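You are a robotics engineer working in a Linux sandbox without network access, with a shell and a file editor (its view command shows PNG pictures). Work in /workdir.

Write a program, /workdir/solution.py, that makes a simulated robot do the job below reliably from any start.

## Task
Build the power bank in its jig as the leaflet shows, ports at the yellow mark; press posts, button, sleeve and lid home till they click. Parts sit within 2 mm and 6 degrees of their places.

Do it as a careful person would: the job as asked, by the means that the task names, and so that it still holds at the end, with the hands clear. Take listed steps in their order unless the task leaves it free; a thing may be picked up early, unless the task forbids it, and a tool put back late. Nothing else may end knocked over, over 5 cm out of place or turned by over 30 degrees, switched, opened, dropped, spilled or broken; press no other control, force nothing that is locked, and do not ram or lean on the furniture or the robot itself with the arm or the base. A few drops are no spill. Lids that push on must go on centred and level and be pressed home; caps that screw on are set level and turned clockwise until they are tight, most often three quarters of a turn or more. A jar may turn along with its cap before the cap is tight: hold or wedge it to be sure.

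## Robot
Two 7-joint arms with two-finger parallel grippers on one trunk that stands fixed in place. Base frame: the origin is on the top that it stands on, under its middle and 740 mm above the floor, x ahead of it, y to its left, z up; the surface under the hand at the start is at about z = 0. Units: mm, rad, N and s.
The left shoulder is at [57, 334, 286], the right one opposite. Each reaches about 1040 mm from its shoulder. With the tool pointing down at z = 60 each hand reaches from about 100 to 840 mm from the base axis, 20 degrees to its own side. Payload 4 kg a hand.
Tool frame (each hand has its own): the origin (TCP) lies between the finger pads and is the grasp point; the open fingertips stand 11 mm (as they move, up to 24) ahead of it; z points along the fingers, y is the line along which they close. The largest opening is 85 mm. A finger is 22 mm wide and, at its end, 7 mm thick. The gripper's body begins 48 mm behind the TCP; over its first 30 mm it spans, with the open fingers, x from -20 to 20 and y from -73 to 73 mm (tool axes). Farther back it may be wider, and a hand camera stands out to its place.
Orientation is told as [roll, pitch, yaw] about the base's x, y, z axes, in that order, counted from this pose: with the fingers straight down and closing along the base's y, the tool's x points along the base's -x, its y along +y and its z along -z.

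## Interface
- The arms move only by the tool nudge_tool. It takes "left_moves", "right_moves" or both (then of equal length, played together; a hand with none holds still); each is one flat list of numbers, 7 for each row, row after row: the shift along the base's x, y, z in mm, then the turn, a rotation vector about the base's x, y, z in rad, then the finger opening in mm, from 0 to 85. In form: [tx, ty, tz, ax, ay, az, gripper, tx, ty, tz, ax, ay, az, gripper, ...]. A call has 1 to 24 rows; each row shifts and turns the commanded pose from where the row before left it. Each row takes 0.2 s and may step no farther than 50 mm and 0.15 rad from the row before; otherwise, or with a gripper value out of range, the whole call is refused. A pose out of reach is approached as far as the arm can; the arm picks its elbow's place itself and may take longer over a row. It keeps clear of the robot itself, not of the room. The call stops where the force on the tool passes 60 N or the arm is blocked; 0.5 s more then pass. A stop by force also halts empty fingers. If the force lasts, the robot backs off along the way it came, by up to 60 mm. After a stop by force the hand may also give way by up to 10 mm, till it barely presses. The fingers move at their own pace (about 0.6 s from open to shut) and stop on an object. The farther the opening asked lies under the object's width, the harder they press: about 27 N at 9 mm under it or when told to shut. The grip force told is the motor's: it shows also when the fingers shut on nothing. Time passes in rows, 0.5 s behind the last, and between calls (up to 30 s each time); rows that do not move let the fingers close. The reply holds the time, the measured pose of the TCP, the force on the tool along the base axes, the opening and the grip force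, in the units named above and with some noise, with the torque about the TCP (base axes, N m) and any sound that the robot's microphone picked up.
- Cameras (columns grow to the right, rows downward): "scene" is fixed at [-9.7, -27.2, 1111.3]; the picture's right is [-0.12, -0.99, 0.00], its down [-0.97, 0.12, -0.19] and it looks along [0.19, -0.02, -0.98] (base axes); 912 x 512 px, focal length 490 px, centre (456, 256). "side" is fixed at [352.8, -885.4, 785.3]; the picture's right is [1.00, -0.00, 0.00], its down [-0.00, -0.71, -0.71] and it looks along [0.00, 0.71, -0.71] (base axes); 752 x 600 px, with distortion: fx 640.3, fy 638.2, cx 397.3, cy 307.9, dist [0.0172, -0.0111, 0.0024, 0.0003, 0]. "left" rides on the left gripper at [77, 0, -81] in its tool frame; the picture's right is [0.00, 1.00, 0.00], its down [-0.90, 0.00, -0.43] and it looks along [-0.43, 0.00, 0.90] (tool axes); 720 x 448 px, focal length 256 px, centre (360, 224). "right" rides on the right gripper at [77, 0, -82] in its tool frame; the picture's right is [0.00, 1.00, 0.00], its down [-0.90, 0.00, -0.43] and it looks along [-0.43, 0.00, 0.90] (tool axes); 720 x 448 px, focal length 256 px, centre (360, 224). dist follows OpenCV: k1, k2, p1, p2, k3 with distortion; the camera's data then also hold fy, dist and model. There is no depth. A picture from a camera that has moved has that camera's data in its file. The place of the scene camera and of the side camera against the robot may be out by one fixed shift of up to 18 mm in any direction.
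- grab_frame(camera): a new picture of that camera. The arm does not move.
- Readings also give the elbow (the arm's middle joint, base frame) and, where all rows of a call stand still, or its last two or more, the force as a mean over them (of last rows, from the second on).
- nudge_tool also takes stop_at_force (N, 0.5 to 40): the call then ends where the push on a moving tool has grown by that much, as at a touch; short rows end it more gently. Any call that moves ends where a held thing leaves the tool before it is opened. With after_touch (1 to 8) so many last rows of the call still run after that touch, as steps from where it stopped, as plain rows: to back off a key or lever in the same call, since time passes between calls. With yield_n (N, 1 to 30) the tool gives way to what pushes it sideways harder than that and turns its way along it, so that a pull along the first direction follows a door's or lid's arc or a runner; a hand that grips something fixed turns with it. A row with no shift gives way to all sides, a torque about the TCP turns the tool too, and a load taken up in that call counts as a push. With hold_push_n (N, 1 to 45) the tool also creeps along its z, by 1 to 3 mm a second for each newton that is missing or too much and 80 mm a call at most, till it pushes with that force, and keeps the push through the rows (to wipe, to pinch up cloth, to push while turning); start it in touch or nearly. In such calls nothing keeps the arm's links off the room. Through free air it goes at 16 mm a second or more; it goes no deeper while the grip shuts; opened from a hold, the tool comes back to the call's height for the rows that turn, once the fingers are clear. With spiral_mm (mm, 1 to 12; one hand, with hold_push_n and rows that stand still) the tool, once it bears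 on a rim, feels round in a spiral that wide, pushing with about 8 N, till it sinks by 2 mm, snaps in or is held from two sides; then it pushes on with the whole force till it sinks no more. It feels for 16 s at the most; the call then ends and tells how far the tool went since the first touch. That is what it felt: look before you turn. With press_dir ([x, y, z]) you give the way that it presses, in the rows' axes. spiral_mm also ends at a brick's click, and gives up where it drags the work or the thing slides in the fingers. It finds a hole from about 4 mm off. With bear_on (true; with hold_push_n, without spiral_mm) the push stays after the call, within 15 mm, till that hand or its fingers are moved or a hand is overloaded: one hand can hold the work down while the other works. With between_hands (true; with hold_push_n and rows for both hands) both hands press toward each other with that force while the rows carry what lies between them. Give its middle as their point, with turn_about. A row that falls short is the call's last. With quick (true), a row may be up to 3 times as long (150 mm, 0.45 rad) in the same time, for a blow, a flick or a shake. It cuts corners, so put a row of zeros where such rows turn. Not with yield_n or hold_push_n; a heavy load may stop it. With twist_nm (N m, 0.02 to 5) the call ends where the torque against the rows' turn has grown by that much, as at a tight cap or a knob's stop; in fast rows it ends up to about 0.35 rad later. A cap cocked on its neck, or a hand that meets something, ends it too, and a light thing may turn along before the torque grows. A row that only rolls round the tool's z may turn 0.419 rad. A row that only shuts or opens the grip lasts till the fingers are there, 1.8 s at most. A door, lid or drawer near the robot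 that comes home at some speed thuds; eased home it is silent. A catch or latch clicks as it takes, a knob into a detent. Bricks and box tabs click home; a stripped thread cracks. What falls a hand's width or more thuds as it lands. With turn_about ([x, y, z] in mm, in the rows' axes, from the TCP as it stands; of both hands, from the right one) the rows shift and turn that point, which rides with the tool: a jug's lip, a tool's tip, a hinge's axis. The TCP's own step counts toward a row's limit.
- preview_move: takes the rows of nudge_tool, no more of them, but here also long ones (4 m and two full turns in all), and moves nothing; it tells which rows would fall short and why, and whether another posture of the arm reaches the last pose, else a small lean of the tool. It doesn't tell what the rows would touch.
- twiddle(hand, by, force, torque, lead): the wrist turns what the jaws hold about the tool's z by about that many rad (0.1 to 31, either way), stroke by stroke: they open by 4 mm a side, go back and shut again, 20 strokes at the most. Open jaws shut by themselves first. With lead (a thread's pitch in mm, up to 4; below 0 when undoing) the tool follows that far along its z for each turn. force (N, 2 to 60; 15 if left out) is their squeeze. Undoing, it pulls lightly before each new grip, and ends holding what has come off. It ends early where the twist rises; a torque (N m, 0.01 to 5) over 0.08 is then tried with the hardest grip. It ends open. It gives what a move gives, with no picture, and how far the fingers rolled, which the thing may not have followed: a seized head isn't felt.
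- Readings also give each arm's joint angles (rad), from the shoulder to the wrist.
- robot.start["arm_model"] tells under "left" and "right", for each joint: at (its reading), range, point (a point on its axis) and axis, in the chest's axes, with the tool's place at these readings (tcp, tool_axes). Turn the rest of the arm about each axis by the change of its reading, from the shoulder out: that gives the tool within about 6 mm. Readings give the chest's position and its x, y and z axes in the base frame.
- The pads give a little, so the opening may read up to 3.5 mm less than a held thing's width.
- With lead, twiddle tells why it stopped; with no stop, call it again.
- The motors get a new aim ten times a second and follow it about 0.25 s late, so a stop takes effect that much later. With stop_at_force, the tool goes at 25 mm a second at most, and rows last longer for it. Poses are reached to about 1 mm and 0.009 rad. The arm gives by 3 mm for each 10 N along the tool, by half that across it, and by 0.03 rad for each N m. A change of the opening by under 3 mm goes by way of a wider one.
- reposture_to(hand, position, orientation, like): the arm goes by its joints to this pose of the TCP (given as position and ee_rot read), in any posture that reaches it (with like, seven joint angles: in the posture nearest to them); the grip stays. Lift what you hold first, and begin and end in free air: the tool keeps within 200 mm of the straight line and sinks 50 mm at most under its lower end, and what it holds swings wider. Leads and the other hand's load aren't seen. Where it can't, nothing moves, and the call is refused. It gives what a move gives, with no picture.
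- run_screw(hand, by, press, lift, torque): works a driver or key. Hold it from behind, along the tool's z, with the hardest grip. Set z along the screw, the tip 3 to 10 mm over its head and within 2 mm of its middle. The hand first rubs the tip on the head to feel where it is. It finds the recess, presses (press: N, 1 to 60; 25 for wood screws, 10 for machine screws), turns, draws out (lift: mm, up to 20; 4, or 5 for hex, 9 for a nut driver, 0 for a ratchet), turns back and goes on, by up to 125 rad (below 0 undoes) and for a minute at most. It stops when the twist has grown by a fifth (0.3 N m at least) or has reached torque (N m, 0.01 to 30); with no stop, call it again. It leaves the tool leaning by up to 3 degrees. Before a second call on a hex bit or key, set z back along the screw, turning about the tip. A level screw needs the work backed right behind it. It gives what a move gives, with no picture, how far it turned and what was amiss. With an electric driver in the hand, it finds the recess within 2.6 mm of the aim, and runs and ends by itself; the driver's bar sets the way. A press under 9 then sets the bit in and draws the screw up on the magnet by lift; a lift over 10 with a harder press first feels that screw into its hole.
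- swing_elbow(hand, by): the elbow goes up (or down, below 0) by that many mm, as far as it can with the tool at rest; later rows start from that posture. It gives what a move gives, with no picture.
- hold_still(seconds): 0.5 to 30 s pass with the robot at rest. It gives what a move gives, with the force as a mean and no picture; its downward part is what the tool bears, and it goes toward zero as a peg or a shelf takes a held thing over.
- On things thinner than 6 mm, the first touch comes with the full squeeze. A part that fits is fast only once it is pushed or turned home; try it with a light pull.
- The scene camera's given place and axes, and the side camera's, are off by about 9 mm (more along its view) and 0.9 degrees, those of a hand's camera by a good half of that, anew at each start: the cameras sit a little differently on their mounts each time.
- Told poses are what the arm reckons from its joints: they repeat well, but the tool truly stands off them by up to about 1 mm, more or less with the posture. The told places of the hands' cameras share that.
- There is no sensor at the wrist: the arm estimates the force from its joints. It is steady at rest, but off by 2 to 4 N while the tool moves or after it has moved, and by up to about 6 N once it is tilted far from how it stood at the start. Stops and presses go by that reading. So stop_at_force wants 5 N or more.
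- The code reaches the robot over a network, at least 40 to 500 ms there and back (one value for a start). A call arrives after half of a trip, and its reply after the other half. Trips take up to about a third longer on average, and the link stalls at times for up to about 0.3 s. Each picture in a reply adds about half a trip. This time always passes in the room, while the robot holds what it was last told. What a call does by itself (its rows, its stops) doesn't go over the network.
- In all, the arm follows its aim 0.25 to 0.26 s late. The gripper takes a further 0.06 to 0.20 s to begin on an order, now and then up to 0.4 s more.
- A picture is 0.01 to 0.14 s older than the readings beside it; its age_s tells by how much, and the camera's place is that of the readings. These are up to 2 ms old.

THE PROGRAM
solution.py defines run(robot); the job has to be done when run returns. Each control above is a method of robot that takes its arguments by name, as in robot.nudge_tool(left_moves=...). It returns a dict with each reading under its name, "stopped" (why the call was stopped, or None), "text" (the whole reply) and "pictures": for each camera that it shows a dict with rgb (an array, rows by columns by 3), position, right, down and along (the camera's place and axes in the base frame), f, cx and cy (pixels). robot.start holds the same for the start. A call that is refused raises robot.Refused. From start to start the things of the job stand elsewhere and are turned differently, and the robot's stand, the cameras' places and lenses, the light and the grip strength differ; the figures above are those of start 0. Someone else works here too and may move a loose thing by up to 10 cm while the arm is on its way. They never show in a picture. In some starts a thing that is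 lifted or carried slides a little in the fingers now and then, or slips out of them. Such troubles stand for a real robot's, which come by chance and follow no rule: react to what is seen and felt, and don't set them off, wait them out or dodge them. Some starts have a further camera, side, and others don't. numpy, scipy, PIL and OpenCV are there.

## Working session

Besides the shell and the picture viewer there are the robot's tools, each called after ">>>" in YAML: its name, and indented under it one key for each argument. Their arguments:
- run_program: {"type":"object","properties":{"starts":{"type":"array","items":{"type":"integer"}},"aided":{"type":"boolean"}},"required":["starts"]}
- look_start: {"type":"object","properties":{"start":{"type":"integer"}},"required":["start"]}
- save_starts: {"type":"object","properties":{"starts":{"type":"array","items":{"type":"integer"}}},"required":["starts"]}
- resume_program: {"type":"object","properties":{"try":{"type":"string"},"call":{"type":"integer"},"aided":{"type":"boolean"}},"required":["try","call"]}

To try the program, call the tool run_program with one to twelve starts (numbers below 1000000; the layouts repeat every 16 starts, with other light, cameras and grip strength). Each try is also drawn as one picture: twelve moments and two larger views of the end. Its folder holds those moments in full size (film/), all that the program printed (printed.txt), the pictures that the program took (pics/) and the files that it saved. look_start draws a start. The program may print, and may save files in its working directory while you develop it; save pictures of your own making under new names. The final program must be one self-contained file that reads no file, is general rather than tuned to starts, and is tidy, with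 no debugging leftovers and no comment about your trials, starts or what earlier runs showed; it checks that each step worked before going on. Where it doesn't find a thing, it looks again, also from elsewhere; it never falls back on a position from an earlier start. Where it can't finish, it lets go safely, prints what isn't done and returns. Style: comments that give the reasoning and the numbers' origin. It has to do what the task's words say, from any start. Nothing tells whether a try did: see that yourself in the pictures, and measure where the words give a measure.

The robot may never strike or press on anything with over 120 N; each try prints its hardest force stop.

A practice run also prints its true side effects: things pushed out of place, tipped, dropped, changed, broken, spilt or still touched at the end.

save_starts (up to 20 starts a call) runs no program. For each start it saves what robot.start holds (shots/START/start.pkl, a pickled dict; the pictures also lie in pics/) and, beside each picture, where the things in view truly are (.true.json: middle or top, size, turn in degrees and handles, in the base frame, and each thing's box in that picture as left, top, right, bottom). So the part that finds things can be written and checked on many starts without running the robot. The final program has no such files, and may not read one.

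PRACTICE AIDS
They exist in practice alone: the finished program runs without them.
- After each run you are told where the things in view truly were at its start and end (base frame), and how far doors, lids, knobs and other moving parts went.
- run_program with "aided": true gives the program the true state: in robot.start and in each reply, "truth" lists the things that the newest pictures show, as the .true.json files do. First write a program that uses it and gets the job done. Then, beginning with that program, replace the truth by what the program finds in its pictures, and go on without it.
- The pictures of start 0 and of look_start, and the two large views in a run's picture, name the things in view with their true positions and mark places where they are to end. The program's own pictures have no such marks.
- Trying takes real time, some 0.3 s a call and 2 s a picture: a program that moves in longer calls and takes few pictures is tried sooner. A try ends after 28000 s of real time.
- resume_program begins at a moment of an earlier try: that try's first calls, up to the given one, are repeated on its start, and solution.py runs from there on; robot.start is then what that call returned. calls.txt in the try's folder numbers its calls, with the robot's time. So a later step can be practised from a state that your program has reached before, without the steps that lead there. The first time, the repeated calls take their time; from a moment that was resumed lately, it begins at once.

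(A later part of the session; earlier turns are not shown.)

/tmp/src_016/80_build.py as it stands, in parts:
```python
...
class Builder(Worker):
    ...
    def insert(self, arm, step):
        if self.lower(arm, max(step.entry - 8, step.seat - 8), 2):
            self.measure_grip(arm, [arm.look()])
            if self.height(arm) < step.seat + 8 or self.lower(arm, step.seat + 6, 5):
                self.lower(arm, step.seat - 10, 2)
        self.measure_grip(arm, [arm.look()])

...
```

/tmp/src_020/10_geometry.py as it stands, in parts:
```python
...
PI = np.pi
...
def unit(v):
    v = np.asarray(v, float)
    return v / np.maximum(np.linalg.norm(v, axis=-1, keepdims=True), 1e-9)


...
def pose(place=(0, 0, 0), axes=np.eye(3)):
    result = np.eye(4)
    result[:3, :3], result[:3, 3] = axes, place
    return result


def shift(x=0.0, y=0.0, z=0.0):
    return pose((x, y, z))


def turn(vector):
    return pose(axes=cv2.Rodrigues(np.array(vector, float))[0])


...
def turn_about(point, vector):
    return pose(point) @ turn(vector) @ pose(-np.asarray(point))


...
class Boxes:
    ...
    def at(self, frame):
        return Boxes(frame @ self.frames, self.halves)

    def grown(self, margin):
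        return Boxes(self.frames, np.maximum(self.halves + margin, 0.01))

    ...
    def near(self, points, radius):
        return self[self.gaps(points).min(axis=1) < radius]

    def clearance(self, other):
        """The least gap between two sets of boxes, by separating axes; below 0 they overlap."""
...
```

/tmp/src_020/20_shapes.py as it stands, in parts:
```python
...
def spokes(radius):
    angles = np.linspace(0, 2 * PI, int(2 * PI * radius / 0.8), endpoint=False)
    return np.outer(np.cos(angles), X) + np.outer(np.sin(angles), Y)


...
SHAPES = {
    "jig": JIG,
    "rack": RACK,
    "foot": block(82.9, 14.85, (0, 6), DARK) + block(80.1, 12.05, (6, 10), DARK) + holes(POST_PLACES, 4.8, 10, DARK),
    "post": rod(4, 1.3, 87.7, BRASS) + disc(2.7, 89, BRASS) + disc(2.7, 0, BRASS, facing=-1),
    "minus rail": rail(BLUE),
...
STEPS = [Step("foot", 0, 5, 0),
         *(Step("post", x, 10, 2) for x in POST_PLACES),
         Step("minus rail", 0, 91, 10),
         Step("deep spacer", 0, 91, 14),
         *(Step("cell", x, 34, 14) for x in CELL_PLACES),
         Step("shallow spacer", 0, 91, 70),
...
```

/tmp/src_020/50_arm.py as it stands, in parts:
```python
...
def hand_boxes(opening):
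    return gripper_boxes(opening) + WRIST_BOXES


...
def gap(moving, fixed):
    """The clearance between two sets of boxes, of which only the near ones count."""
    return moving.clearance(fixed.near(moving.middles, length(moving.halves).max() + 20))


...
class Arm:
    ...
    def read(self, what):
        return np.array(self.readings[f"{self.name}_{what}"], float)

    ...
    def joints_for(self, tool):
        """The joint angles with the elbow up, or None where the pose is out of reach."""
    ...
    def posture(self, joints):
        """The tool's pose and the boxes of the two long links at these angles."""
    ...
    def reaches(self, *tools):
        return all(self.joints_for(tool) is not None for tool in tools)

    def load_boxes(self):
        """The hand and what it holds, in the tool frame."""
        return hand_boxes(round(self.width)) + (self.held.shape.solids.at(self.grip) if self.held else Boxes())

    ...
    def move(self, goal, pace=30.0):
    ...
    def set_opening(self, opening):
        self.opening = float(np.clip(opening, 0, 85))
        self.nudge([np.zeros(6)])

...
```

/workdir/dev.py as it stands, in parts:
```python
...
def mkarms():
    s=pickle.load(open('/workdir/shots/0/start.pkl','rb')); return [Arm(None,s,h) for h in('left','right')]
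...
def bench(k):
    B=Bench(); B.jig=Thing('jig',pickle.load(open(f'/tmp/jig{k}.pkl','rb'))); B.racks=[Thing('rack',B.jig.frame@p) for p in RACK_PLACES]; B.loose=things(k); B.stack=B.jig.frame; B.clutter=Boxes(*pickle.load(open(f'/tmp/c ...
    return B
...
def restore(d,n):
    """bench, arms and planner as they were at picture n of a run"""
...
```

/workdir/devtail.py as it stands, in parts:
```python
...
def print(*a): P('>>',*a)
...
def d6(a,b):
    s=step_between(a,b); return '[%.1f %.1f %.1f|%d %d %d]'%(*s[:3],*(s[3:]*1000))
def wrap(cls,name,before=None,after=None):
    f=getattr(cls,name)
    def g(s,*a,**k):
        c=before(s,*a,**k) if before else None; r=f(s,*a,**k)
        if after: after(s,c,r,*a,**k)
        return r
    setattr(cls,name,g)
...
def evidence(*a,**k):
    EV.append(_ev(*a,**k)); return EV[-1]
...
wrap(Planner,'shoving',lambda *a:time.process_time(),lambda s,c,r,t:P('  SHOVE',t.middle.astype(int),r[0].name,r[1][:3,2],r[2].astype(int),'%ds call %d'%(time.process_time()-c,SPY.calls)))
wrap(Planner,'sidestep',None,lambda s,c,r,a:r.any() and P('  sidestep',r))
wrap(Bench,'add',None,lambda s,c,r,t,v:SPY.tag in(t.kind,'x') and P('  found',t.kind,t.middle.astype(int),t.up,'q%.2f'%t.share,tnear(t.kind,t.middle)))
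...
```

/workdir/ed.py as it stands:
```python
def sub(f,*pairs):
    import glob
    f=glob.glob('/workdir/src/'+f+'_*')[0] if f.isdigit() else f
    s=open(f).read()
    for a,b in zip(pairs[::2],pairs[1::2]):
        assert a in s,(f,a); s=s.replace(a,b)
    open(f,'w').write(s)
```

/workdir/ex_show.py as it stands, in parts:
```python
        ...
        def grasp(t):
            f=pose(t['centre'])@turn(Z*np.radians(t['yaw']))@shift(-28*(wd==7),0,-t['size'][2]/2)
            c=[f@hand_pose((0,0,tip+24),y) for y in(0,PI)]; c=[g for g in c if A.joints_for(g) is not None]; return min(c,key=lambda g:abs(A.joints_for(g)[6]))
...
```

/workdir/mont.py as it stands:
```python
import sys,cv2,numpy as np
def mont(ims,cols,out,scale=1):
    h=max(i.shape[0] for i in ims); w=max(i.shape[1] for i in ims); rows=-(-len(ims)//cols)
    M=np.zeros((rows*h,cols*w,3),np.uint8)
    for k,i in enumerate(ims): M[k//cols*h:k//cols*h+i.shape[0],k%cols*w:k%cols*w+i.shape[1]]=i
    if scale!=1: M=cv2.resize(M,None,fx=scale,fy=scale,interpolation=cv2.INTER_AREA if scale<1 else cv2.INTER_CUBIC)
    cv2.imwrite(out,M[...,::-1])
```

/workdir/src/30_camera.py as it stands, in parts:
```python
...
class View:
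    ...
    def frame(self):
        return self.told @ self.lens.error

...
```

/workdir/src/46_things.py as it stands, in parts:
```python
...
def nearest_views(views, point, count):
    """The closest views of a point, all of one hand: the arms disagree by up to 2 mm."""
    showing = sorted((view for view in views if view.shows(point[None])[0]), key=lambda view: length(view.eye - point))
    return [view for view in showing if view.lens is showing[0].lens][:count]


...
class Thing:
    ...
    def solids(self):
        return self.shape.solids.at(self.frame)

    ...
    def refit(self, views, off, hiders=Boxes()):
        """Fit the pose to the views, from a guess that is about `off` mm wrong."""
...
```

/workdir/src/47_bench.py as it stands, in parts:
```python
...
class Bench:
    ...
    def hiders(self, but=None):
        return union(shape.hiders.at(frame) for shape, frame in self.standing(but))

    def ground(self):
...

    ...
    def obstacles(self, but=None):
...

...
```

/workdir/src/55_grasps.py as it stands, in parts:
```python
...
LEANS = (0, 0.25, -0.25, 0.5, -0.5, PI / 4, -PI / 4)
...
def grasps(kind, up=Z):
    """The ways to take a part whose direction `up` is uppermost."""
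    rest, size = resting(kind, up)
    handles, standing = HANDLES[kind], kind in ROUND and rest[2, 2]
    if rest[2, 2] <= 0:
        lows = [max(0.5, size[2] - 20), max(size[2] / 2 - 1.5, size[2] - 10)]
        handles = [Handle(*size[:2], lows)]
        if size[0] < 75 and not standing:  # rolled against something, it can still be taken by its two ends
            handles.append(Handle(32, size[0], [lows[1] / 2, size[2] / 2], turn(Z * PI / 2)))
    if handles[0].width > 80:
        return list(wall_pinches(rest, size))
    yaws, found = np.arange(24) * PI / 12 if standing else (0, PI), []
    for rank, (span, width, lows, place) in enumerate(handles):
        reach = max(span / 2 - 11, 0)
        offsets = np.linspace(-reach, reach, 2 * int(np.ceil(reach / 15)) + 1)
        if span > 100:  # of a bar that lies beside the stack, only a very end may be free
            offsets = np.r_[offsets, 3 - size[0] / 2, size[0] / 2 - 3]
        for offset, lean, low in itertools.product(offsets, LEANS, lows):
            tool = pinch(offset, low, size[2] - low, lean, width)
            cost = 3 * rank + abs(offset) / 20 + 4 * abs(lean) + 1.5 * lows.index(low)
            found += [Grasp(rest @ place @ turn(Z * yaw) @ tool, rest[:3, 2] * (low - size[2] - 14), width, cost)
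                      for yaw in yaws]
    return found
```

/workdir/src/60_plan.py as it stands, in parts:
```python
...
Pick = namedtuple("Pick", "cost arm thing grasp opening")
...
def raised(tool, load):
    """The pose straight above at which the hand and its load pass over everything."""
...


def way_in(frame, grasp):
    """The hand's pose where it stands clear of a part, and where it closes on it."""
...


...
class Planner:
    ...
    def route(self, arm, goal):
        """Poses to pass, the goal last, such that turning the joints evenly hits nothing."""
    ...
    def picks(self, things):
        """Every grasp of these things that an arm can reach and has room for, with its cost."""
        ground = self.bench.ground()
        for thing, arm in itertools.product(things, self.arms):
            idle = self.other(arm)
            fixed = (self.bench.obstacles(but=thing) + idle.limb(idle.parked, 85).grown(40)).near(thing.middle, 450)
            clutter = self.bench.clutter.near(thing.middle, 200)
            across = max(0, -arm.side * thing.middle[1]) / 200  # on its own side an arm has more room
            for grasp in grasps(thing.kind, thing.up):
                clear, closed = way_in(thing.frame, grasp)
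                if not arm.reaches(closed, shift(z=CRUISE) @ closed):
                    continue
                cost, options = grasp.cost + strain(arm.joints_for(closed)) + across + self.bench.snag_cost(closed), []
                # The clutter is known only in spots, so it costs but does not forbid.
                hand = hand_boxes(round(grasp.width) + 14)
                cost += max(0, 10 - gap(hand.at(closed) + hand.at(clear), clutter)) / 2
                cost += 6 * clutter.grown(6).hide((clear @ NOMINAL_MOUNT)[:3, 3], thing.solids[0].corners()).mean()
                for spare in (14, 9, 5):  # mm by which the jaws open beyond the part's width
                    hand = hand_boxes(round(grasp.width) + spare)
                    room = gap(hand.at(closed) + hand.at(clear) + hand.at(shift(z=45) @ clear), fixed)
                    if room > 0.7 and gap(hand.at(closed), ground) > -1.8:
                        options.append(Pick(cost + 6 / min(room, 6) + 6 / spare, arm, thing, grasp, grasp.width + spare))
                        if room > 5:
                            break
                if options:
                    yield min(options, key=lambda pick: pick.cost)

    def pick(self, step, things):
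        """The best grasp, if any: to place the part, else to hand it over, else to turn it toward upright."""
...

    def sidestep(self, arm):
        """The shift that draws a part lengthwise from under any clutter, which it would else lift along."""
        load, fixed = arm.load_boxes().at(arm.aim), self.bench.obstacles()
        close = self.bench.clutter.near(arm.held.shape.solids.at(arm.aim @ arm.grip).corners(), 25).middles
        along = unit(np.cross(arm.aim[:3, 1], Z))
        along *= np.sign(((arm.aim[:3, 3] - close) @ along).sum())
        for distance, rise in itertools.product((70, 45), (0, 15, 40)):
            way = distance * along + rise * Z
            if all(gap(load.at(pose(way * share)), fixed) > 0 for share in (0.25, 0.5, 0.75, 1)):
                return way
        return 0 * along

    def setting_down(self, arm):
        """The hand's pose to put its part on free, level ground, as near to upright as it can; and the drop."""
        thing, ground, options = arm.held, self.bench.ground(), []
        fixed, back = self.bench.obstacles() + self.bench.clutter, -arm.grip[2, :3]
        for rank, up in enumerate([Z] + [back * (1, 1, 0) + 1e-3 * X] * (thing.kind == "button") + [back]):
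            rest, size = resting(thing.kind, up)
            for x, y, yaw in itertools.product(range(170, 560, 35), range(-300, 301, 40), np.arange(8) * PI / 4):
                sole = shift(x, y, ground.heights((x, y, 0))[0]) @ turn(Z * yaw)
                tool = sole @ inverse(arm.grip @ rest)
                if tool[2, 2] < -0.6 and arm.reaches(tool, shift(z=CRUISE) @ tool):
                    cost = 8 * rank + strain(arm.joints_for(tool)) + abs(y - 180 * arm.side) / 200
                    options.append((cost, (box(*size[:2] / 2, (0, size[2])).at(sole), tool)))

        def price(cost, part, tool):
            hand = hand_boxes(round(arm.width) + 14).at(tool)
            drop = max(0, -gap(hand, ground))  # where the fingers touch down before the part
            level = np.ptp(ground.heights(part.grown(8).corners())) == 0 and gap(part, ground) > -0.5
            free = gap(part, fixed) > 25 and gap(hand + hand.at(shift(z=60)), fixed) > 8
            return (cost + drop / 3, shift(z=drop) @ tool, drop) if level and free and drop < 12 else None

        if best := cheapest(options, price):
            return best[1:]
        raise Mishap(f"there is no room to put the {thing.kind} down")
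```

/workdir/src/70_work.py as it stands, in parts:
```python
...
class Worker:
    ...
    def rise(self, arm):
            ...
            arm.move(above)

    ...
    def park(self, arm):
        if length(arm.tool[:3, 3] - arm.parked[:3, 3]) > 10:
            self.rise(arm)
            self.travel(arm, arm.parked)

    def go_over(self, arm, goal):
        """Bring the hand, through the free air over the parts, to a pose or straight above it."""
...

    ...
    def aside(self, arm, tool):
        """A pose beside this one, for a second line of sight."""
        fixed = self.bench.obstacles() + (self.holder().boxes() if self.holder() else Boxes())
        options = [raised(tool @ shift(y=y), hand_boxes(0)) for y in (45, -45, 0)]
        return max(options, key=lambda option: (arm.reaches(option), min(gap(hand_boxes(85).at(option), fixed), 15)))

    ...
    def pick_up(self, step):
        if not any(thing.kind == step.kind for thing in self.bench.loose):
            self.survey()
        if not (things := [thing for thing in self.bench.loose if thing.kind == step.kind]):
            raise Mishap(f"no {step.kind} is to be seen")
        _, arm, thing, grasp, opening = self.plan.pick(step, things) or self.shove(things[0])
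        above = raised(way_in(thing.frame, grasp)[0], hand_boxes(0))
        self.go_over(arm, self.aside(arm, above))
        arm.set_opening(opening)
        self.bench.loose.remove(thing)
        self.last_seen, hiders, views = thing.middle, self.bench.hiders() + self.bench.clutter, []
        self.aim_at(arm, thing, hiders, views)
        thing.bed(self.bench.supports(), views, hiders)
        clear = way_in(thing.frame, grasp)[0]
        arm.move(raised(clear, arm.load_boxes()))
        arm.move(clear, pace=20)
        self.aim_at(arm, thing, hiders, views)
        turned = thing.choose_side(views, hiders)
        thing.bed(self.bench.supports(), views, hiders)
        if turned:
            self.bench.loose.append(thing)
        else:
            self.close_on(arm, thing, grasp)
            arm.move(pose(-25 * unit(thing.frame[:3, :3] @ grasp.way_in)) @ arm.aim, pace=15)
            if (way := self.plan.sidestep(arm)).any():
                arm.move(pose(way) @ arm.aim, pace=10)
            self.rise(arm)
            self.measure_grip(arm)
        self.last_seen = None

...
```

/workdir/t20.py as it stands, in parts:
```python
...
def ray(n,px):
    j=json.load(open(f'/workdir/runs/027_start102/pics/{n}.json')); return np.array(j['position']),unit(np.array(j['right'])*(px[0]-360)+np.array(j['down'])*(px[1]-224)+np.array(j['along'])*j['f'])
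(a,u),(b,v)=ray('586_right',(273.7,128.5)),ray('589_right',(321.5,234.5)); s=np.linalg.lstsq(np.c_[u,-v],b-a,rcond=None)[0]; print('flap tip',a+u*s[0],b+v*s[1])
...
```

```bash
cd /workdir; rm -rf /tmp/src_027; cp -r src /tmp/src_027; cat > /tmp/e.py <<'E'
import sys; sys.path.insert(0,'/workdir')
from ed import sub
sub('55','''        if span > 100:  # of a bar that lies beside the stack, only a very end may be free
            offsets = np.r_[offsets, 3 - size[0] / 2, size[0] / 2 - 3]
        for offset, lean, low in itertools.product(offsets, LEANS, lows):
''','''        spots = list(itertools.product(offsets, lows))
        if span > 100:  # of a bar that lies beside the stack, only a very end may be free
            spots += itertools.product((3 - size[0] / 2, size[0] / 2 - 3), lows)
        elif span > 60:  # and so of a rod that has rolled under something
            spots += [(-span / 2, lows[0]), (span / 2, lows[0])]
        for (offset, low), lean in itertools.product(spots, LEANS):
''')
sub('60','''                # The clutter is known only in spots, so it costs but does not forbid.
                hand = hand_boxes(round(grasp.width) + 14)
                cost += max(0, 10 - gap(hand.at(closed) + hand.at(clear), clutter)) / 2
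''','',
'''                    if room > 0.7 and gap(hand.at(closed), ground) > -1.8:
                        options.append(Pick(cost + 6 / min(room, 6) + 6 / spare, arm, thing, grasp, grasp.width + spare))
                        if room > 5:
                            break
''','''                    if room > 0.7 and gap(hand.at(closed), ground) > -1.8:
                        # The clutter is known only in spots, so it costs but does not forbid.
                        crowding = max(0, 25 - (hand.at(closed) + hand.at(clear)).clearance(clutter)) / 2
                        options.append(Pick(cost + crowding + 6 / min(room, 6) + 6 / spare,
                                            arm, thing, grasp, grasp.width + spare))
                        if room > 5 and not crowding:
                            break
''','self.bench.clutter.near(thing.middle, 200)','self.bench.clutter.near(thing.solids.corners(), 100)')
s=open('/workdir/src/60_plan.py').read(); a=s.index('    def sidestep'); b=s.index('    def setting_down')
s=s[:a]+'''    def drawing_out(self, arm):
        """Poses that draw a part lengthwise from under clutter, which it would else lift along.

        It is tipped about its covered end, no more than it takes to pass over what lies in the way.
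        """
        corners = arm.held.shape.solids.at(arm.aim @ arm.grip).corners().reshape(-1, 3)
        close, load = self.bench.clutter.near(corners, 40).middles, arm.load_boxes()
        fixed = self.bench.obstacles() + self.bench.ground().grown(-2)
        along = unit(np.cross(arm.aim[:3, 1], Z))
        along *= np.sign(((arm.aim[:3, 3] - close) @ along).sum())
        covered_end = corners[np.argmin(corners @ (along + Z))]
        for distance, angle in itertools.product((65, 45) if len(close) else (), (0.1, 0.25, 0.4)):
            tipping = shift(z=2) @ turn_about(covered_end, np.cross(along, Z) * angle)
            way = [tipping @ pose(along * done) @ arm.aim for done in np.linspace(0, distance, 6)]
            if arm.reaches(*way, raised(way[-1], load)) and all(gap(load.at(tool), fixed) > 1 for tool in way):
                return [way[0], way[-1]]
        return []

'''+s[b:]
open('/workdir/src/60_plan.py','w').write(s)
sub('70','''            arm.move(pose(-25 * unit(thing.frame[:3, :3] @ grasp.way_in)) @ arm.aim, pace=15)
            if (way := self.plan.sidestep(arm)).any():
                arm.move(pose(way) @ arm.aim, pace=10)
''','''            for goal in self.plan.drawing_out(arm) or [pose(-25 * unit(thing.frame[:3, :3] @ grasp.way_in)) @ arm.aim]:
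                arm.move(goal, pace=13)
''','''        self.go_over(arm, self.aside(arm, above))
        arm.set_opening(opening)
''','''        self.rise(arm)
        arm.set_opening(opening)
        self.go_over(arm, self.aside(arm, above))
''','min(gap(hand_boxes(85).at(option), fixed), 15)','min(gap(arm.load_boxes().at(option), fixed), 15)')
sub('/workdir/devtail.py',"wrap(Planner,'sidestep',None,lambda s,c,r,a:r.any() and P('  sidestep',r))","wrap(Planner,'drawing_out',None,lambda s,c,r,a:r and P('  draw out',d6(a.aim,r[-1])))")
E
python /tmp/e.py; time python t20.py | grep -v '^[0-9]'
cat > t21.py <<'E'
from dev import *
B=bench(9); A=mkarms(); PL=Planner(B,A)
for a in A:
    q=a.joints_for(a.parked); a.readings[a.name+'_joint angles']=q; a.readings[a.name+'_position']=a.parked[:3,3]; a.readings[a.name+'_ee_rot']=Rotation.from_matrix((a.parked@turn(Y*PI))[:3,:3]).as_euler('xyz'); a.aim=a.tool
W=Worker.__new__(Worker); W.bench=B; W.arms=A; W.plan=PL
B.loose=[t for t in B.loose if t.kind not in('post','foot')]
for st in STEPS[:2]: B.built+=SHAPES[st.kind].at(shift(st.x,0,st.seat))
for x,y,yaw in [(13,81,-11),(13,81,169),(70,0,90),(65,40,120),(-30,120,0),(-20,200,60),(60,260,0),(125,330,90),(30,-75,5)]:
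    c=Thing('post',shift(x,y,4)@turn(Z*np.radians(yaw))@turn(Y*PI/2)@shift(z=-44.5)); B.loose.append(c); t0=time.time()
    p=PL.pick(STEPS[2],[c])
    if p:
        cl,cs=way_in(c.frame,p.grasp); p.arm.readings[p.arm.name+'_grip_width']=p.opening; g=W.aside(p.arm,raised(cl,hand_boxes(0))); tool,links=p.arm.posture(p.arm.joints_for(g))
        try: r=len(PL.route(p.arm,g))
        except Mishap as m: r=m
        print(x,y,yaw,p.arm.name,'%.1f'%p.cost,cs[:3,2],cs[:3,0],'hand %.0f links %.0f'%(gap(p.arm.load_boxes().at(g),B.obstacles()),gap(links[1:],B.obstacles())),r,'%.0fs'%(time.time()-t0))
    else: print(x,y,yaw,None)
    B.loose.pop()
E
python t21.py
```

```text
flap tip [315.64 410.86  11.98] [315.4  410.84  11.87]
   right 10.749039590507067 32.0 tip [292.51 392.58   3.07] z [ 0.01  0.23 -0.97] x [-0.03 -0.97 -0.23]
   []
   left 8.078663008077173 32.0 tip [307.29 406.78   7.68] z [-0.05  0.67 -0.74] x [ 0.05 -0.74 -0.67]
   []
   left 6.363801234392033 32.0 tip [320.98 393.83   4.57] z [ 0.01  0.24 -0.97] x [-0.02 -0.97 -0.24]
   [array([ 0.21,  8.8 , 17.71, -0.25,  0.01,  0.  ]), array([ -1.28, -54.16,  33.79,  -0.25,   0.01,   0.  ])]
   left 14.909411427025857 32.0 tip [353.88 392.1    2.65] z [-0.01  0.25 -0.97] x [ 0.04 -0.97 -0.25]
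   [array([-0.35,  8.52, 17.86, -0.25, -0.01, -0.  ]), array([  2.25, -54.4 ,  33.94,  -0.25,  -0.01,  -0.  ])]
   left 28.4893339668007 23.0 tip [123.17 421.53  13.56] z [-0.   -0.47 -0.88] x [ 0.    0.88 -0.47]
   []
13 81 -11 None
13 81 169 None
70 0 90 None
65 40 120 None
-30 120 0 right 5.1 [ 0.25  0.   -0.97] [-0.97  0.   -0.25] hand 60 links -74 no free way for the right hand 1s
-20 200 60 right 4.2 [ 0.  0. -1.] [-0.5  -0.87 -0.  ] hand 40 links -16 no free way for the right hand 2s
60 260 0 None
125 330 90 None
30 -75 5 None
real	0m20.874s
user	0m18.443s
sys	0m2.431s
```

```bash
cd /workdir; cat >> t20.py <<'E'
    corners = c.solids.corners().reshape(-1, 3); load=a.load_boxes(); along=unit(np.cross(cl[:3,1],Z)); along*=-np.sign(along[1]); e=corners[np.argmin(corners @ (along + Z))]
    for angle in (.1,.25,.4):
        tp=shift(z=2)@turn_about(e,np.cross(along,Z)*angle); way=[tp@pose(along*d)@cl for d in np.linspace(0,65,6)]
        print('    ',angle,[int(a.reaches(w)) for w in way+[raised(way[-1],load)]],np.array([gap(load.at(w),B.obstacles()) for w in way]),np.array([gap(load.at(w),B.ground()) for w in way]))
E
python t20.py | grep -v '^[0-9]'
```

```text
flap tip [315.64 410.86  11.98] [315.4  410.84  11.87]
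   right 10.749039590507067 32.0 tip [292.51 392.58   3.07] z [ 0.01  0.23 -0.97] x [-0.03 -0.97 -0.23]
   []
     0.1 [1, 1, 1, 1, 1, 1, 1] [12.09 -0.55 -9.74 -8.44 -6.38 -6.38] [0.81 1.18 0.96 0.75 0.53 0.31]
     0.25 [0, 0, 0, 0, 1, 1, 0] [15.98  3.39  1.63  1.41  1.19  0.97] [ 0.81  4.03  7.24 10.46 11.53 11.31]
     0.4 [0, 0, 0, 0, 0, 0, 0] [19.66 14.51 14.75 14.53 14.32 14.1 ] [ 0.81  5.87 10.94 16.   21.06 22.04]
   left 8.078663008077173 32.0 tip [307.29 406.78   7.68] z [-0.05  0.67 -0.74] x [ 0.05 -0.74 -0.67]
   []
     0.1 [1, 1, 1, 1, 1, 1, 1] [ 14.93   6.65  -2.98  -9.51 -11.76 -12.39] [-1.3  -0.    1.3   0.94  0.3  -0.33]
     0.25 [1, 1, 1, 1, 1, 1, 1] [26.66 17.03  7.2   3.29  2.66  2.03] [-1.3   1.92  5.13  8.35 11.57 11.87]
     0.4 [1, 1, 1, 1, 1, 1, 1] [35.44 23.87 16.18 17.59 16.96 16.33] [-1.3   3.76  8.83 13.89 18.95 23.72]
   left 6.363801234392033 32.0 tip [320.98 393.83   4.57] z [ 0.01  0.24 -0.97] x [-0.02 -0.97 -0.24]
   [array([ 0.21,  8.8 , 17.71, -0.25,  0.01,  0.  ]), array([ -1.28, -54.16,  33.79,  -0.25,   0.01,   0.  ])]
     0.1 [1, 1, 1, 1, 1, 1, 1] [ 12.8    0.18  -8.3  -10.12 -10.25 -10.38] [2.73 2.74 2.61 2.48 2.34 2.21]
     0.25 [1, 1, 1, 1, 1, 1, 1] [16.52  3.92  3.22  3.09  2.96  2.82] [ 2.73  5.94  9.16 12.37 13.4  13.27]
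     0.4 [1, 1, 1, 1, 1, 1, 1] [20.13 16.   16.35 16.22 16.09 15.95] [ 2.73  7.79 12.85 17.91 22.98 24.  ]
   left 14.909411427025857 32.0 tip [353.88 392.1    2.65] z [-0.01  0.25 -0.97] x [ 0.04 -0.97 -0.25]
   [array([-0.35,  8.52, 17.86, -0.25, -0.01, -0.  ]), array([  2.25, -54.4 ,  33.94,  -0.25,  -0.01,  -0.  ])]
     0.1 [1, 1, 1, 1, 1, 1, 1] [ 10.85  -1.71 -10.37 -11.9  -11.8  -11.71] [1.19 0.74 0.84 0.93 1.03 1.12]
     0.25 [1, 1, 1, 1, 1, 1, 1] [14.89  2.33  1.05  1.15  1.24  1.34] [ 1.87  5.09  8.3  11.52 11.95 12.04]
     0.4 [1, 1, 1, 1, 1, 1, 1] [18.35 13.69 14.08 14.17 14.27 14.36] [ 1.87  6.93 12.   17.06 22.12 22.7 ]
   left 28.4893339668007 23.0 tip [123.17 421.53  13.56] z [-0.   -0.47 -0.88] x [ 0.    0.88 -0.47]
   []
     0.1 [1, 1, 1, 0, 0, 0, 1] [ 10.14   0.09   0.06  -7.43 -13.21 -14.74] [2.6  3.9  5.2  6.49 7.79 9.09]
     0.25 [1, 1, 1, 1, 1, 1, 1] [ 11.72   0.09   0.06  -4.02 -10.93 -13.95] [ 2.6   5.82  9.03 12.25 15.47 18.68]
     0.4 [1, 1, 1, 1, 1, 1, 1] [ 14.69   2.72   0.07   0.05  -7.43 -10.94] [ 2.6   7.66 12.73 17.79 22.85 24.96]
```

```bash
cd /workdir; cat x1.py | cut -c1-260 | grep -v b64; grep -n -B6 -A14 "on stack (" runs/025_start79/log.txt | cut -c1-170 | head -70; grep -h "on stack (" runs/*/log.txt
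```

```text
def main(B):
    a=min(B.arms,key=lambda a:a.tool[2,3]); a.opening=0.; home=a.tool; base=np.array([380.,-74,28])
    def rep(t):
        a.look(); f=tr('foot',np.zeros(3)); p=tr('post',base); P(t,(a.tool-home)[:3,3],a.read('wrist_force'),f and (np.round(f['centre'],1).tolist(),f['tilt']),p and (np.round(p['centre'],1).tolist(),p['tilt'])); return f and f['centre'][2]>28
    rep('start')
    for lean in (0,0,.05,-.05,.09,-.09,.05,0):   # + is about +x: the top goes toward -y, away from the foot's middle
        T=turn_about(base,X*lean)@home
        if lean: a.move(T)
        a.move(shift(z=13)@T,pace=2)
        if rep(('lean',lean)):
            b=base+13*Z
            for r in (-.06,-.12,-.2):
                a.move(turn_about(b,X*r)@shift(z=13)@T)
                if not rep(('   rock',r)): break
        a.move(shift(z=13)@home); a.feel(shift(z=-10)@home,7,2); a.feel(shift(z=-20)@home,14,2.5); rep('     in')
5-  aim #27 [0.3 -0.1 0.9|3 -13 0] q0.80 truth 251 76 z-22-3 y33 t6
6-  side foot [  0 910] up 1.0 
7-  grip #28 [0.3 0.4 -0.1|1 6 0] q0.83 w29.9  [-0.4  1.3 -0.6]
8-  DROP stack [379   0 158] call 74
9->> foot: slipped out
10-  recover call 74 pic 29 [([379, 0, 158], 0.0)]
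11:  on stack (array([379.8 ,  -1.06,  26.78]), np.float64(0.8131696421409516))
12-  PRESS call 86
13-== post -73  t=204 call=91 pic=34
14- pick left [465 351  52] c2.0 g0.0 o14 q0.69
15-  aim #34 [-0.0 0.1 -0.6|0 0 0] q0.83 truth 465 352 z-14-75 y-90 t0
16-  aim #35 [-0.1 0.1 0.1|0 0 0] q0.83 truth 465 352 z-14-75 y-90 t0
17-  grip #36 [-0.1 0.0 -0.3|0 0 0] q0.55 w8.0 searched [-0.7  0.4  0.8]
18-  grip #37 [-0.1 -0.1 -0.1|0 -1 0] q0.53 w8.0 searched [ 0.3  0.1 -0.1]
19-  grip #38 [-0.1 -0.3 -0.0|-1 0 0] q0.52 w8.0 searched [-0.5  0.3 -0.3]
20-  grip #39 [-0.1 -0.1 -0.0|2 0 0] q0.54 w8.0 searched [ 0.2 -0.1  0.3]
21-  stack [-0.1 0.9 0.4|0 0 -4] q0.79
22-  grip #40 [0.0 0.0 0.0|0 0 0] q0.54 w8.0  [ -0.6  -0.1 -93.7]
23-  stack [-0.0 0.9 0.4|0 0 -4] q0.78
24-   !heard snap
25-  touch at 1.4 (aim -23.0) truth 380 72 z18-108 y-180 t0
--
139-  side cell [ 0 59] up 1.0 
140-  grip #107 [-0.0 0.1 0.0|5 -2 0] q0.60 w18.0 searched [-0.5  0.5  0.4]
141-  DROP carry [ 355 -226  200] call 411
142-   !heard thud
143->> cell: slipped out
144-  recover call 411 pic 108 [([355, -226, 200], 0.0)]
145:  on stack (array([384.71,  17.96,  82.41]), np.float64(0.5107489872560431))
146-  PRESS call 423
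147->> cell: the cell does not go home
148-  recover call 433 pic 113 []
149-  on stack None
150-  search 41s, effort 1, missing {'cell': 1}
151- pick left [354 238  17] c5.1 g1.1 o13 q0.69
152-  aim #118 [-0.1 -0.5 0.6|-18 7 -1] q0.66 truth 354 239 z-16-7 y-23 t90
153-  aim #119 [0.1 -0.1 0.5|-6 2 5] q0.71 truth 354 239 z-16-7 y-23 t90
154-  side cell [1 0] up -0.0 
155-  grip #120 [-0.1 -0.5 -0.5|0 0 0] q0.79 w18.0  [ 0.5 -0.4 -0.5]
156- handover [241 163 231] [-0.5  -0.71 -0.5 ] call 460
157-  grip #121 [-0.0 0.2 -0.0|0 0 0] q0.77 w18.0  [ 0.8 -0.8 -0.5]
158-  aim #122 [1.0 -1.4 -1.2|-9 0 10] q0.70 truth 246 136 z184-239 y-130 t59
159-  aim #123 [-0.4 -0.3 0.5|0 1 1] q0.72 truth 246 136 z184-240 y-130 t59
  on stack (array([277.96,  50.32, 121.83]), np.float64(0.88336214550922))
  on stack (array([379.37,   0.93,  26.59]), np.float64(0.8129678900700644))
  on stack (array([380.43,  74.05,  68.3 ]), np.float64(0.8062121233302237))
  on stack (array([377.41,  77.98,  69.32]), np.float64(0.5767083275790791))
  on stack (array([279.8 , -72.74,  68.55]), np.float64(0.756085387755931))
  on stack (array([279.94, -73.06,  68.73]), np.float64(0.7480126169789596))
  on stack (array([279.85, -72.91,  68.59]), np.float64(0.7563556307037999))
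  on stack (array([279.86, -73.05,  68.54]), np.float64(0.760001761024404))
  on stack (array([279.65, -73.01,  68.54]), np.float64(0.7338756230907039))
  on stack (array([279.87, -73.14,  68.58]), np.float64(0.7519091050413913))
  on stack (array([280.02, -73.23,  68.77]), np.float64(0.7542653884817703))
  on stack (array([280.  , -73.25,  68.44]), np.float64(0.75580755786565))
  on stack (array([380.11,  -0.19,  27.41]), np.float64(0.7434450906611177))
  on stack (array([329.17, -99.75,  34.19]), np.float64(0.8532808984456366))
  on stack (array([329.73, -99.94,  97.46]), np.float64(0.8188884942665865))
  on stack (array([280.38,  50.35,  26.82]), np.float64(0.8113480136543866))
  on stack (array([280.41,  50.1 ,  33.98]), np.float64(0.8411448724483632))
  on stack (array([280.22,  51.07,  46.52]), np.float64(0.7810898200825335))
  on stack (array([329.46,  50.99,  46.49]), np.float64(0.784096743275286))
  on stack (array([330.14,  51.03,  97.8 ]), np.float64(0.8151217829067922))
  on stack (array([329.51,  50.66,  71.9 ]), np.float64(0.7265313274898618))
  on stack (array([330.04,  50.45, 117.56]), np.float64(0.9148350340039914))
  on stack (array([379.34,  73.88,  69.57]), np.float64(0.8409030623498791))
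  on stack (array([331.16,  18.14,  70.43]), np.float64(0.8471042890997856))
  on stack (array([379.23,  -1.29,  27.53]), np.float64(0.8456852219707879))
  on stack (array([379.8 ,  -1.06,  26.78]), np.float64(0.8131696421409516))
  on stack (array([384.71,  17.96,  82.41]), np.float64(0.5107489872560431))
```

```bash
cd /workdir; grep -n -A32 "== deep" runs/025_start69/log.txt | cut -c1-150; grep -n -A36 "== button" runs/025_start74/log.txt | cut -c1-150
```

```text
82:== deep spacer 0  t=499 call=259 pic=74
83- pick right [211 234  10] c4.5 g1.0 o14 q0.83
84-  aim #74 [-0.9 0.5 0.3|10 31 0] q0.84 truth 212 235 z-22--2 y-106 t0
85-  aim #75 [-0.2 -0.0 0.1|4 9 -1] q0.74 truth 212 235 z-22--2 y-106 t0
86-  side deep spacer [   0 1570] up 1.0 
87-  grip #76 [-0.1 -0.5 0.5|0 -1 0] q0.64 w24.1  [-0.1 -0.2 -0.3]
88-  DROP carry [364  40 164] call 279
89->> deep spacer: slipped out
90-  recover call 279 pic 77 [([364, 39, 164], 0.0)]
91-  on stack None
92-  side deep spacer [  0 359] up 1.0 
93-  found deep spacer [296  91  17] [0. 0. 1.] q0.48 truth 292 48 z-14-6 y-96 t180
94-  search 6s, effort 1, missing {}
95- pick left [296  91  17] c2.5 g0.0 o14 q0.48
96-  aim #82 [0.6 -0.1 -1.7|-8 -1 -3] q0.56 truth 292 48 z-14-6 y-96 t180
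97-  aim #83 [0.0 -0.1 -0.1|-4 -2 0] q0.43 truth 292 48 z-14-6 y-96 t180
98-  side deep spacer [  0 -52] up -1.0 TURNED
99- pick left [296  91  17] c4.0 g1.4 o14 q0.55
100-  aim #84 [-0.1 0.0 -0.3|-2 -6 -1] q0.73 truth 292 48 z-14-6 y-96 t180
101-  aim #85 [0.2 0.4 -0.1|1 -2 0] q0.58 truth 292 48 z-14-6 y-96 t180
102-  side deep spacer [13  0] up 1.0 TURNED
103- pick left [296  92  17] c2.6 g0.0 o14 q0.45
104-  aim #86 [0.3 -0.2 -1.7|-7 -1 -1] q0.54 truth 292 48 z-14-6 y-96 t180
105-  aim #87 [0.0 -0.0 -0.1|-3 -1 0] q0.42 truth 292 48 z-14-6 y-96 t180
106-  side deep spacer [  0 -82] up -1.0 TURNED
107- pick left [296  91  17] c4.0 g1.4 o14 q0.55
108-  aim #88 [0.1 0.1 -0.4|-6 -5 -1] q0.72 truth 292 48 z-14-6 y-96 t180
109-  aim #89 [0.0 0.1 -0.1|-2 -4 0] q0.58 truth 292 48 z-14-6 y-96 t180
110-  side deep spacer [-26   0] up -1.0 
111-  grip #90 [0.2 -0.3 -0.2|0 -1 0] q0.57 w24.1 searched [-44.    0.2  -0. ]
112- handover [308 155 239] [-0. -1.  0.] call 328
113-  grip #91 [-0.2 0.1 0.2|0 -1 0] q0.52 w24.1 searched [-44.1  -0.2   0.2]
114-  aim #92 [-0.1 -0.1 1.0|23 17 1] q0.33 truth 292 141 z206-230 y-180 t90
323:== button 48  t=1575 call=854 pic=217
324- pick right [266 -55  12] c3.3 g1.0 o14 q0.81
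325-  aim #217 [-0.0 -0.3 -0.1|0 0 0] q0.85 truth 267 -55 z-14--3 y81 t0
326-  aim #218 [-0.2 0.1 0.6|0 0 0] q0.84 truth 267 -55 z-14--3 y81 t0
327-  side button [ 0 42] up 1.0 
328-  grip #219 [0.0 -0.2 -0.5|0 0 0] q0.47 w10.4  [ 0.4 -0.9  0.3]
329-  DROP lift [262 -53 141] call 872
330-   !heard thud
331->> button: slipped out
332-  recover call 872 pic 220 [([262, -53, 141], 0.0)]
333-  on stack None
334-  side button [0 0] up 1.0 
335-  found button [282 -29  11] [0. 0. 1.] q0.69 truth 283 -30 z-16--2 y148 t90
336-  search 0s, effort 1, missing {}
337-  SHOVE [282 -29  11] left [ 0.25  0.   -0.97] [ 0 49  0] 1s call 885
338->> button: the button lay where no grasp had room, and was pushed aside
339-  recover call 893 pic 225 []
340-  on stack None
341-  side button [0 0] up 1.0 
342-  found button [280  13  11] [0. 0. 1.] q0.75 truth 282 13 z-16--2 y-180 t90
343-  search 0s, effort 1, missing {}
344- pick right [280  13  11] c2.9 g0.0 o14 q0.75
345-  aim #230 [-0.2 -0.6 0.7|0 0 0] q0.69 truth 282 13 z-16--2 y-180 t90
346-  aim #231 [-0.2 -0.1 0.0|0 0 0] q0.53 truth 282 13 z-16--2 y-180 t90
347-  side button [ 0 24] up 1.0 
348-  grip #232 [-0.0 0.1 -0.5|0 0 0] q0.30 w10.4  [-1.9 -0.1  0.9]
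349-  GRIP #233 [0.1 -0.3 2.8|0 0 0] q0.33 w10.4  [-2.  -0.9  4.2]
350-  grip #234 [0.0 0.0 0.1|0 0 0] q0.35 w10.4  [-2.1 -1.1  4.1]
351-  grip #235 [-0.0 -0.0 -0.1|0 0 0] q0.34 w10.4  [-1.2 -0.2  4. ]
352-  stack [0.8 0.2 -0.1|0 1 0] q0.55
353-  grip #236 [0.0 0.0 0.0|0 0 0] q0.34 w10.4  [-1.2 -0.3 -7. ]
354-  stack [0.8 0.2 -0.2|0 1 0] q0.55
355-  touch at 88.2 (aim 65.0) truth 331 -146 z104-118 y90 t90
356-  touch at 85.1 (aim 65.0) truth 331 -146 z104-118 y90 t90
357-  touch at 84.0 (aim 65.0) truth 331 -146 z104-118 y90 t90
358-  PRESS call 941
359->> button: the button does not go home
```

```bash
cd /workdir; cat > t22.py <<'E'
from dev import *
def rivals(t):
    if t.kind=='button':
        return [pose(t.middle)@turn(v)@pose(-t.shape.middle) for v in (0*X,PI*X,*(spokes(1.6)*PI/2))]
    return [t.frame@shift(x) for x in (-66,-44,-22,0,22,44,66)]
def test(d,n,kind,frame,sets):
    V,B,A,PL,st=restore(d,n); B.loose=[t for t in B.loose if t.kind!=kind]; H=B.hiders()
    for s in sets:
        t=Thing(kind,frame).refit(V[s],3,H).refit(V[s],2,H); t0=time.time(); R=[Thing(kind,f).refit(V[s],2,H) for f in rivals(t)]
        print(d,s,'%.2f'%t.share,np.array([r.share for r in R]),'%.1fs'%(time.time()-t0)); print('       ev',np.array([evidence(r.shape.at(r.frame),V[s],H) for r in R]).astype(int),max(R,key=lambda r:r.share).frame[:3,2])
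test('025_start74',225,'button',shift(280,13,6),[slice(225,230),slice(230,232),slice(230,231)])
test('025_start74',220,'button',shift(282,-29,6),[slice(220,225)])
test('025_start74',217,'button',shift(266,-55,8),[slice(217,219)])
test('025_start69',77,'deep spacer',shift(296,91,8)@turn(Z*np.radians(-96)),[slice(77,82),slice(82,84)])
for k in (0,3,4,7,11):
    V,T,J=load(k); B=bench(k); b=[t for t in B.loose if t.kind=='button'][0]; H=B.hiders(but=b); N=nearest_views(V,b.middle,5)
    print(k,np.array([Thing('button',f).refit(N,2,H).share for f in rivals(b)]))
E
python t22.py
```

```text
025_start74 slice(225, 230, None) 0.75 [0.75 0.78 0.8  0.79 0.61 0.6  0.57 0.77 0.79 0.78 0.63 0.6  0.58 0.74] 0.3s
       ev [317 244 256 235  98 118 113 242 260 246  89 104  97 242] [-0.04 -1.   -0.  ]
025_start74 slice(230, 232, None) 0.54 [0.53 0.52 0.87 0.7  0.68 0.57 0.49 0.92 0.79 0.76 0.48 0.54 0.57 0.89] 0.2s
       ev [ 67  55 171 121  -1  45  24 152 178 174  18  33  22 109] [ 0.04  1.   -0.06]
025_start74 slice(230, 231, None) 0.68 [0.7  0.71 0.9  0.65 0.72 0.76 0.82 0.9  0.9  0.88 0.59 0.63 0.83 0.94] 0.1s
       ev [59 49 77 44 35 38 30 90 96 90 36 26 34 77] [-0.02 -1.    0.  ]
025_start74 slice(220, 225, None) 0.68 [0.68 0.74 0.72 0.62 0.61 0.61 0.72 0.72 0.74 0.61 0.56 0.44 0.64 0.73] 0.3s
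       ev [258 221 200 120 118 109 187 185 188  98  95 -26 154 187] [0.43 0.9  0.04]
025_start74 slice(217, 219, None) 0.84 [0.84 0.9  0.58 0.54 0.61 0.51 0.47 0.46 0.51 0.45 0.57 0.44 0.39 0.48] 0.2s
       ev [248 203  21  49  73  57  18  43  -3  30  84  -6   2  47] [ 0. -0. -1.]
025_start69 slice(77, 82, None) 0.48 [0.22 0.32 0.41 0.48 0.57 0.75 0.54] 0.8s
       ev [-2736 -1548  -408   528  1584  3587  1328] [ 0.01 -0.    1.  ]
025_start69 slice(82, 84, None) 0.43 [0.23 0.3  0.36 0.43 0.49 0.65 0.56] 0.6s
       ev [-892 -576 -155  379  881 1818 1127] [-0. -0.  1.]
0 [0.79 0.77 0.5  0.57 0.36 0.56 0.54 0.4  0.4  0.53 0.42 0.58 0.59 0.38]
3 [0.74 0.81 0.48 0.49 0.48 0.46 0.62 0.59 0.41 0.44 0.54 0.44 0.6  0.58]
4 [0.76 0.75 0.46 0.35 0.49 0.51 0.37 0.5  0.52 0.39 0.45 0.58 0.47 0.46]
7 [0.82 0.85 0.54 0.55 0.52 0.48 0.64 0.66 0.45 0.54 0.5  0.52 0.67 0.72]
11 [0.83 0.84 0.54 0.46 0.56 0.64 0.54 0.57 0.51 0.48 0.49 0.62 0.59 0.6 ]
```

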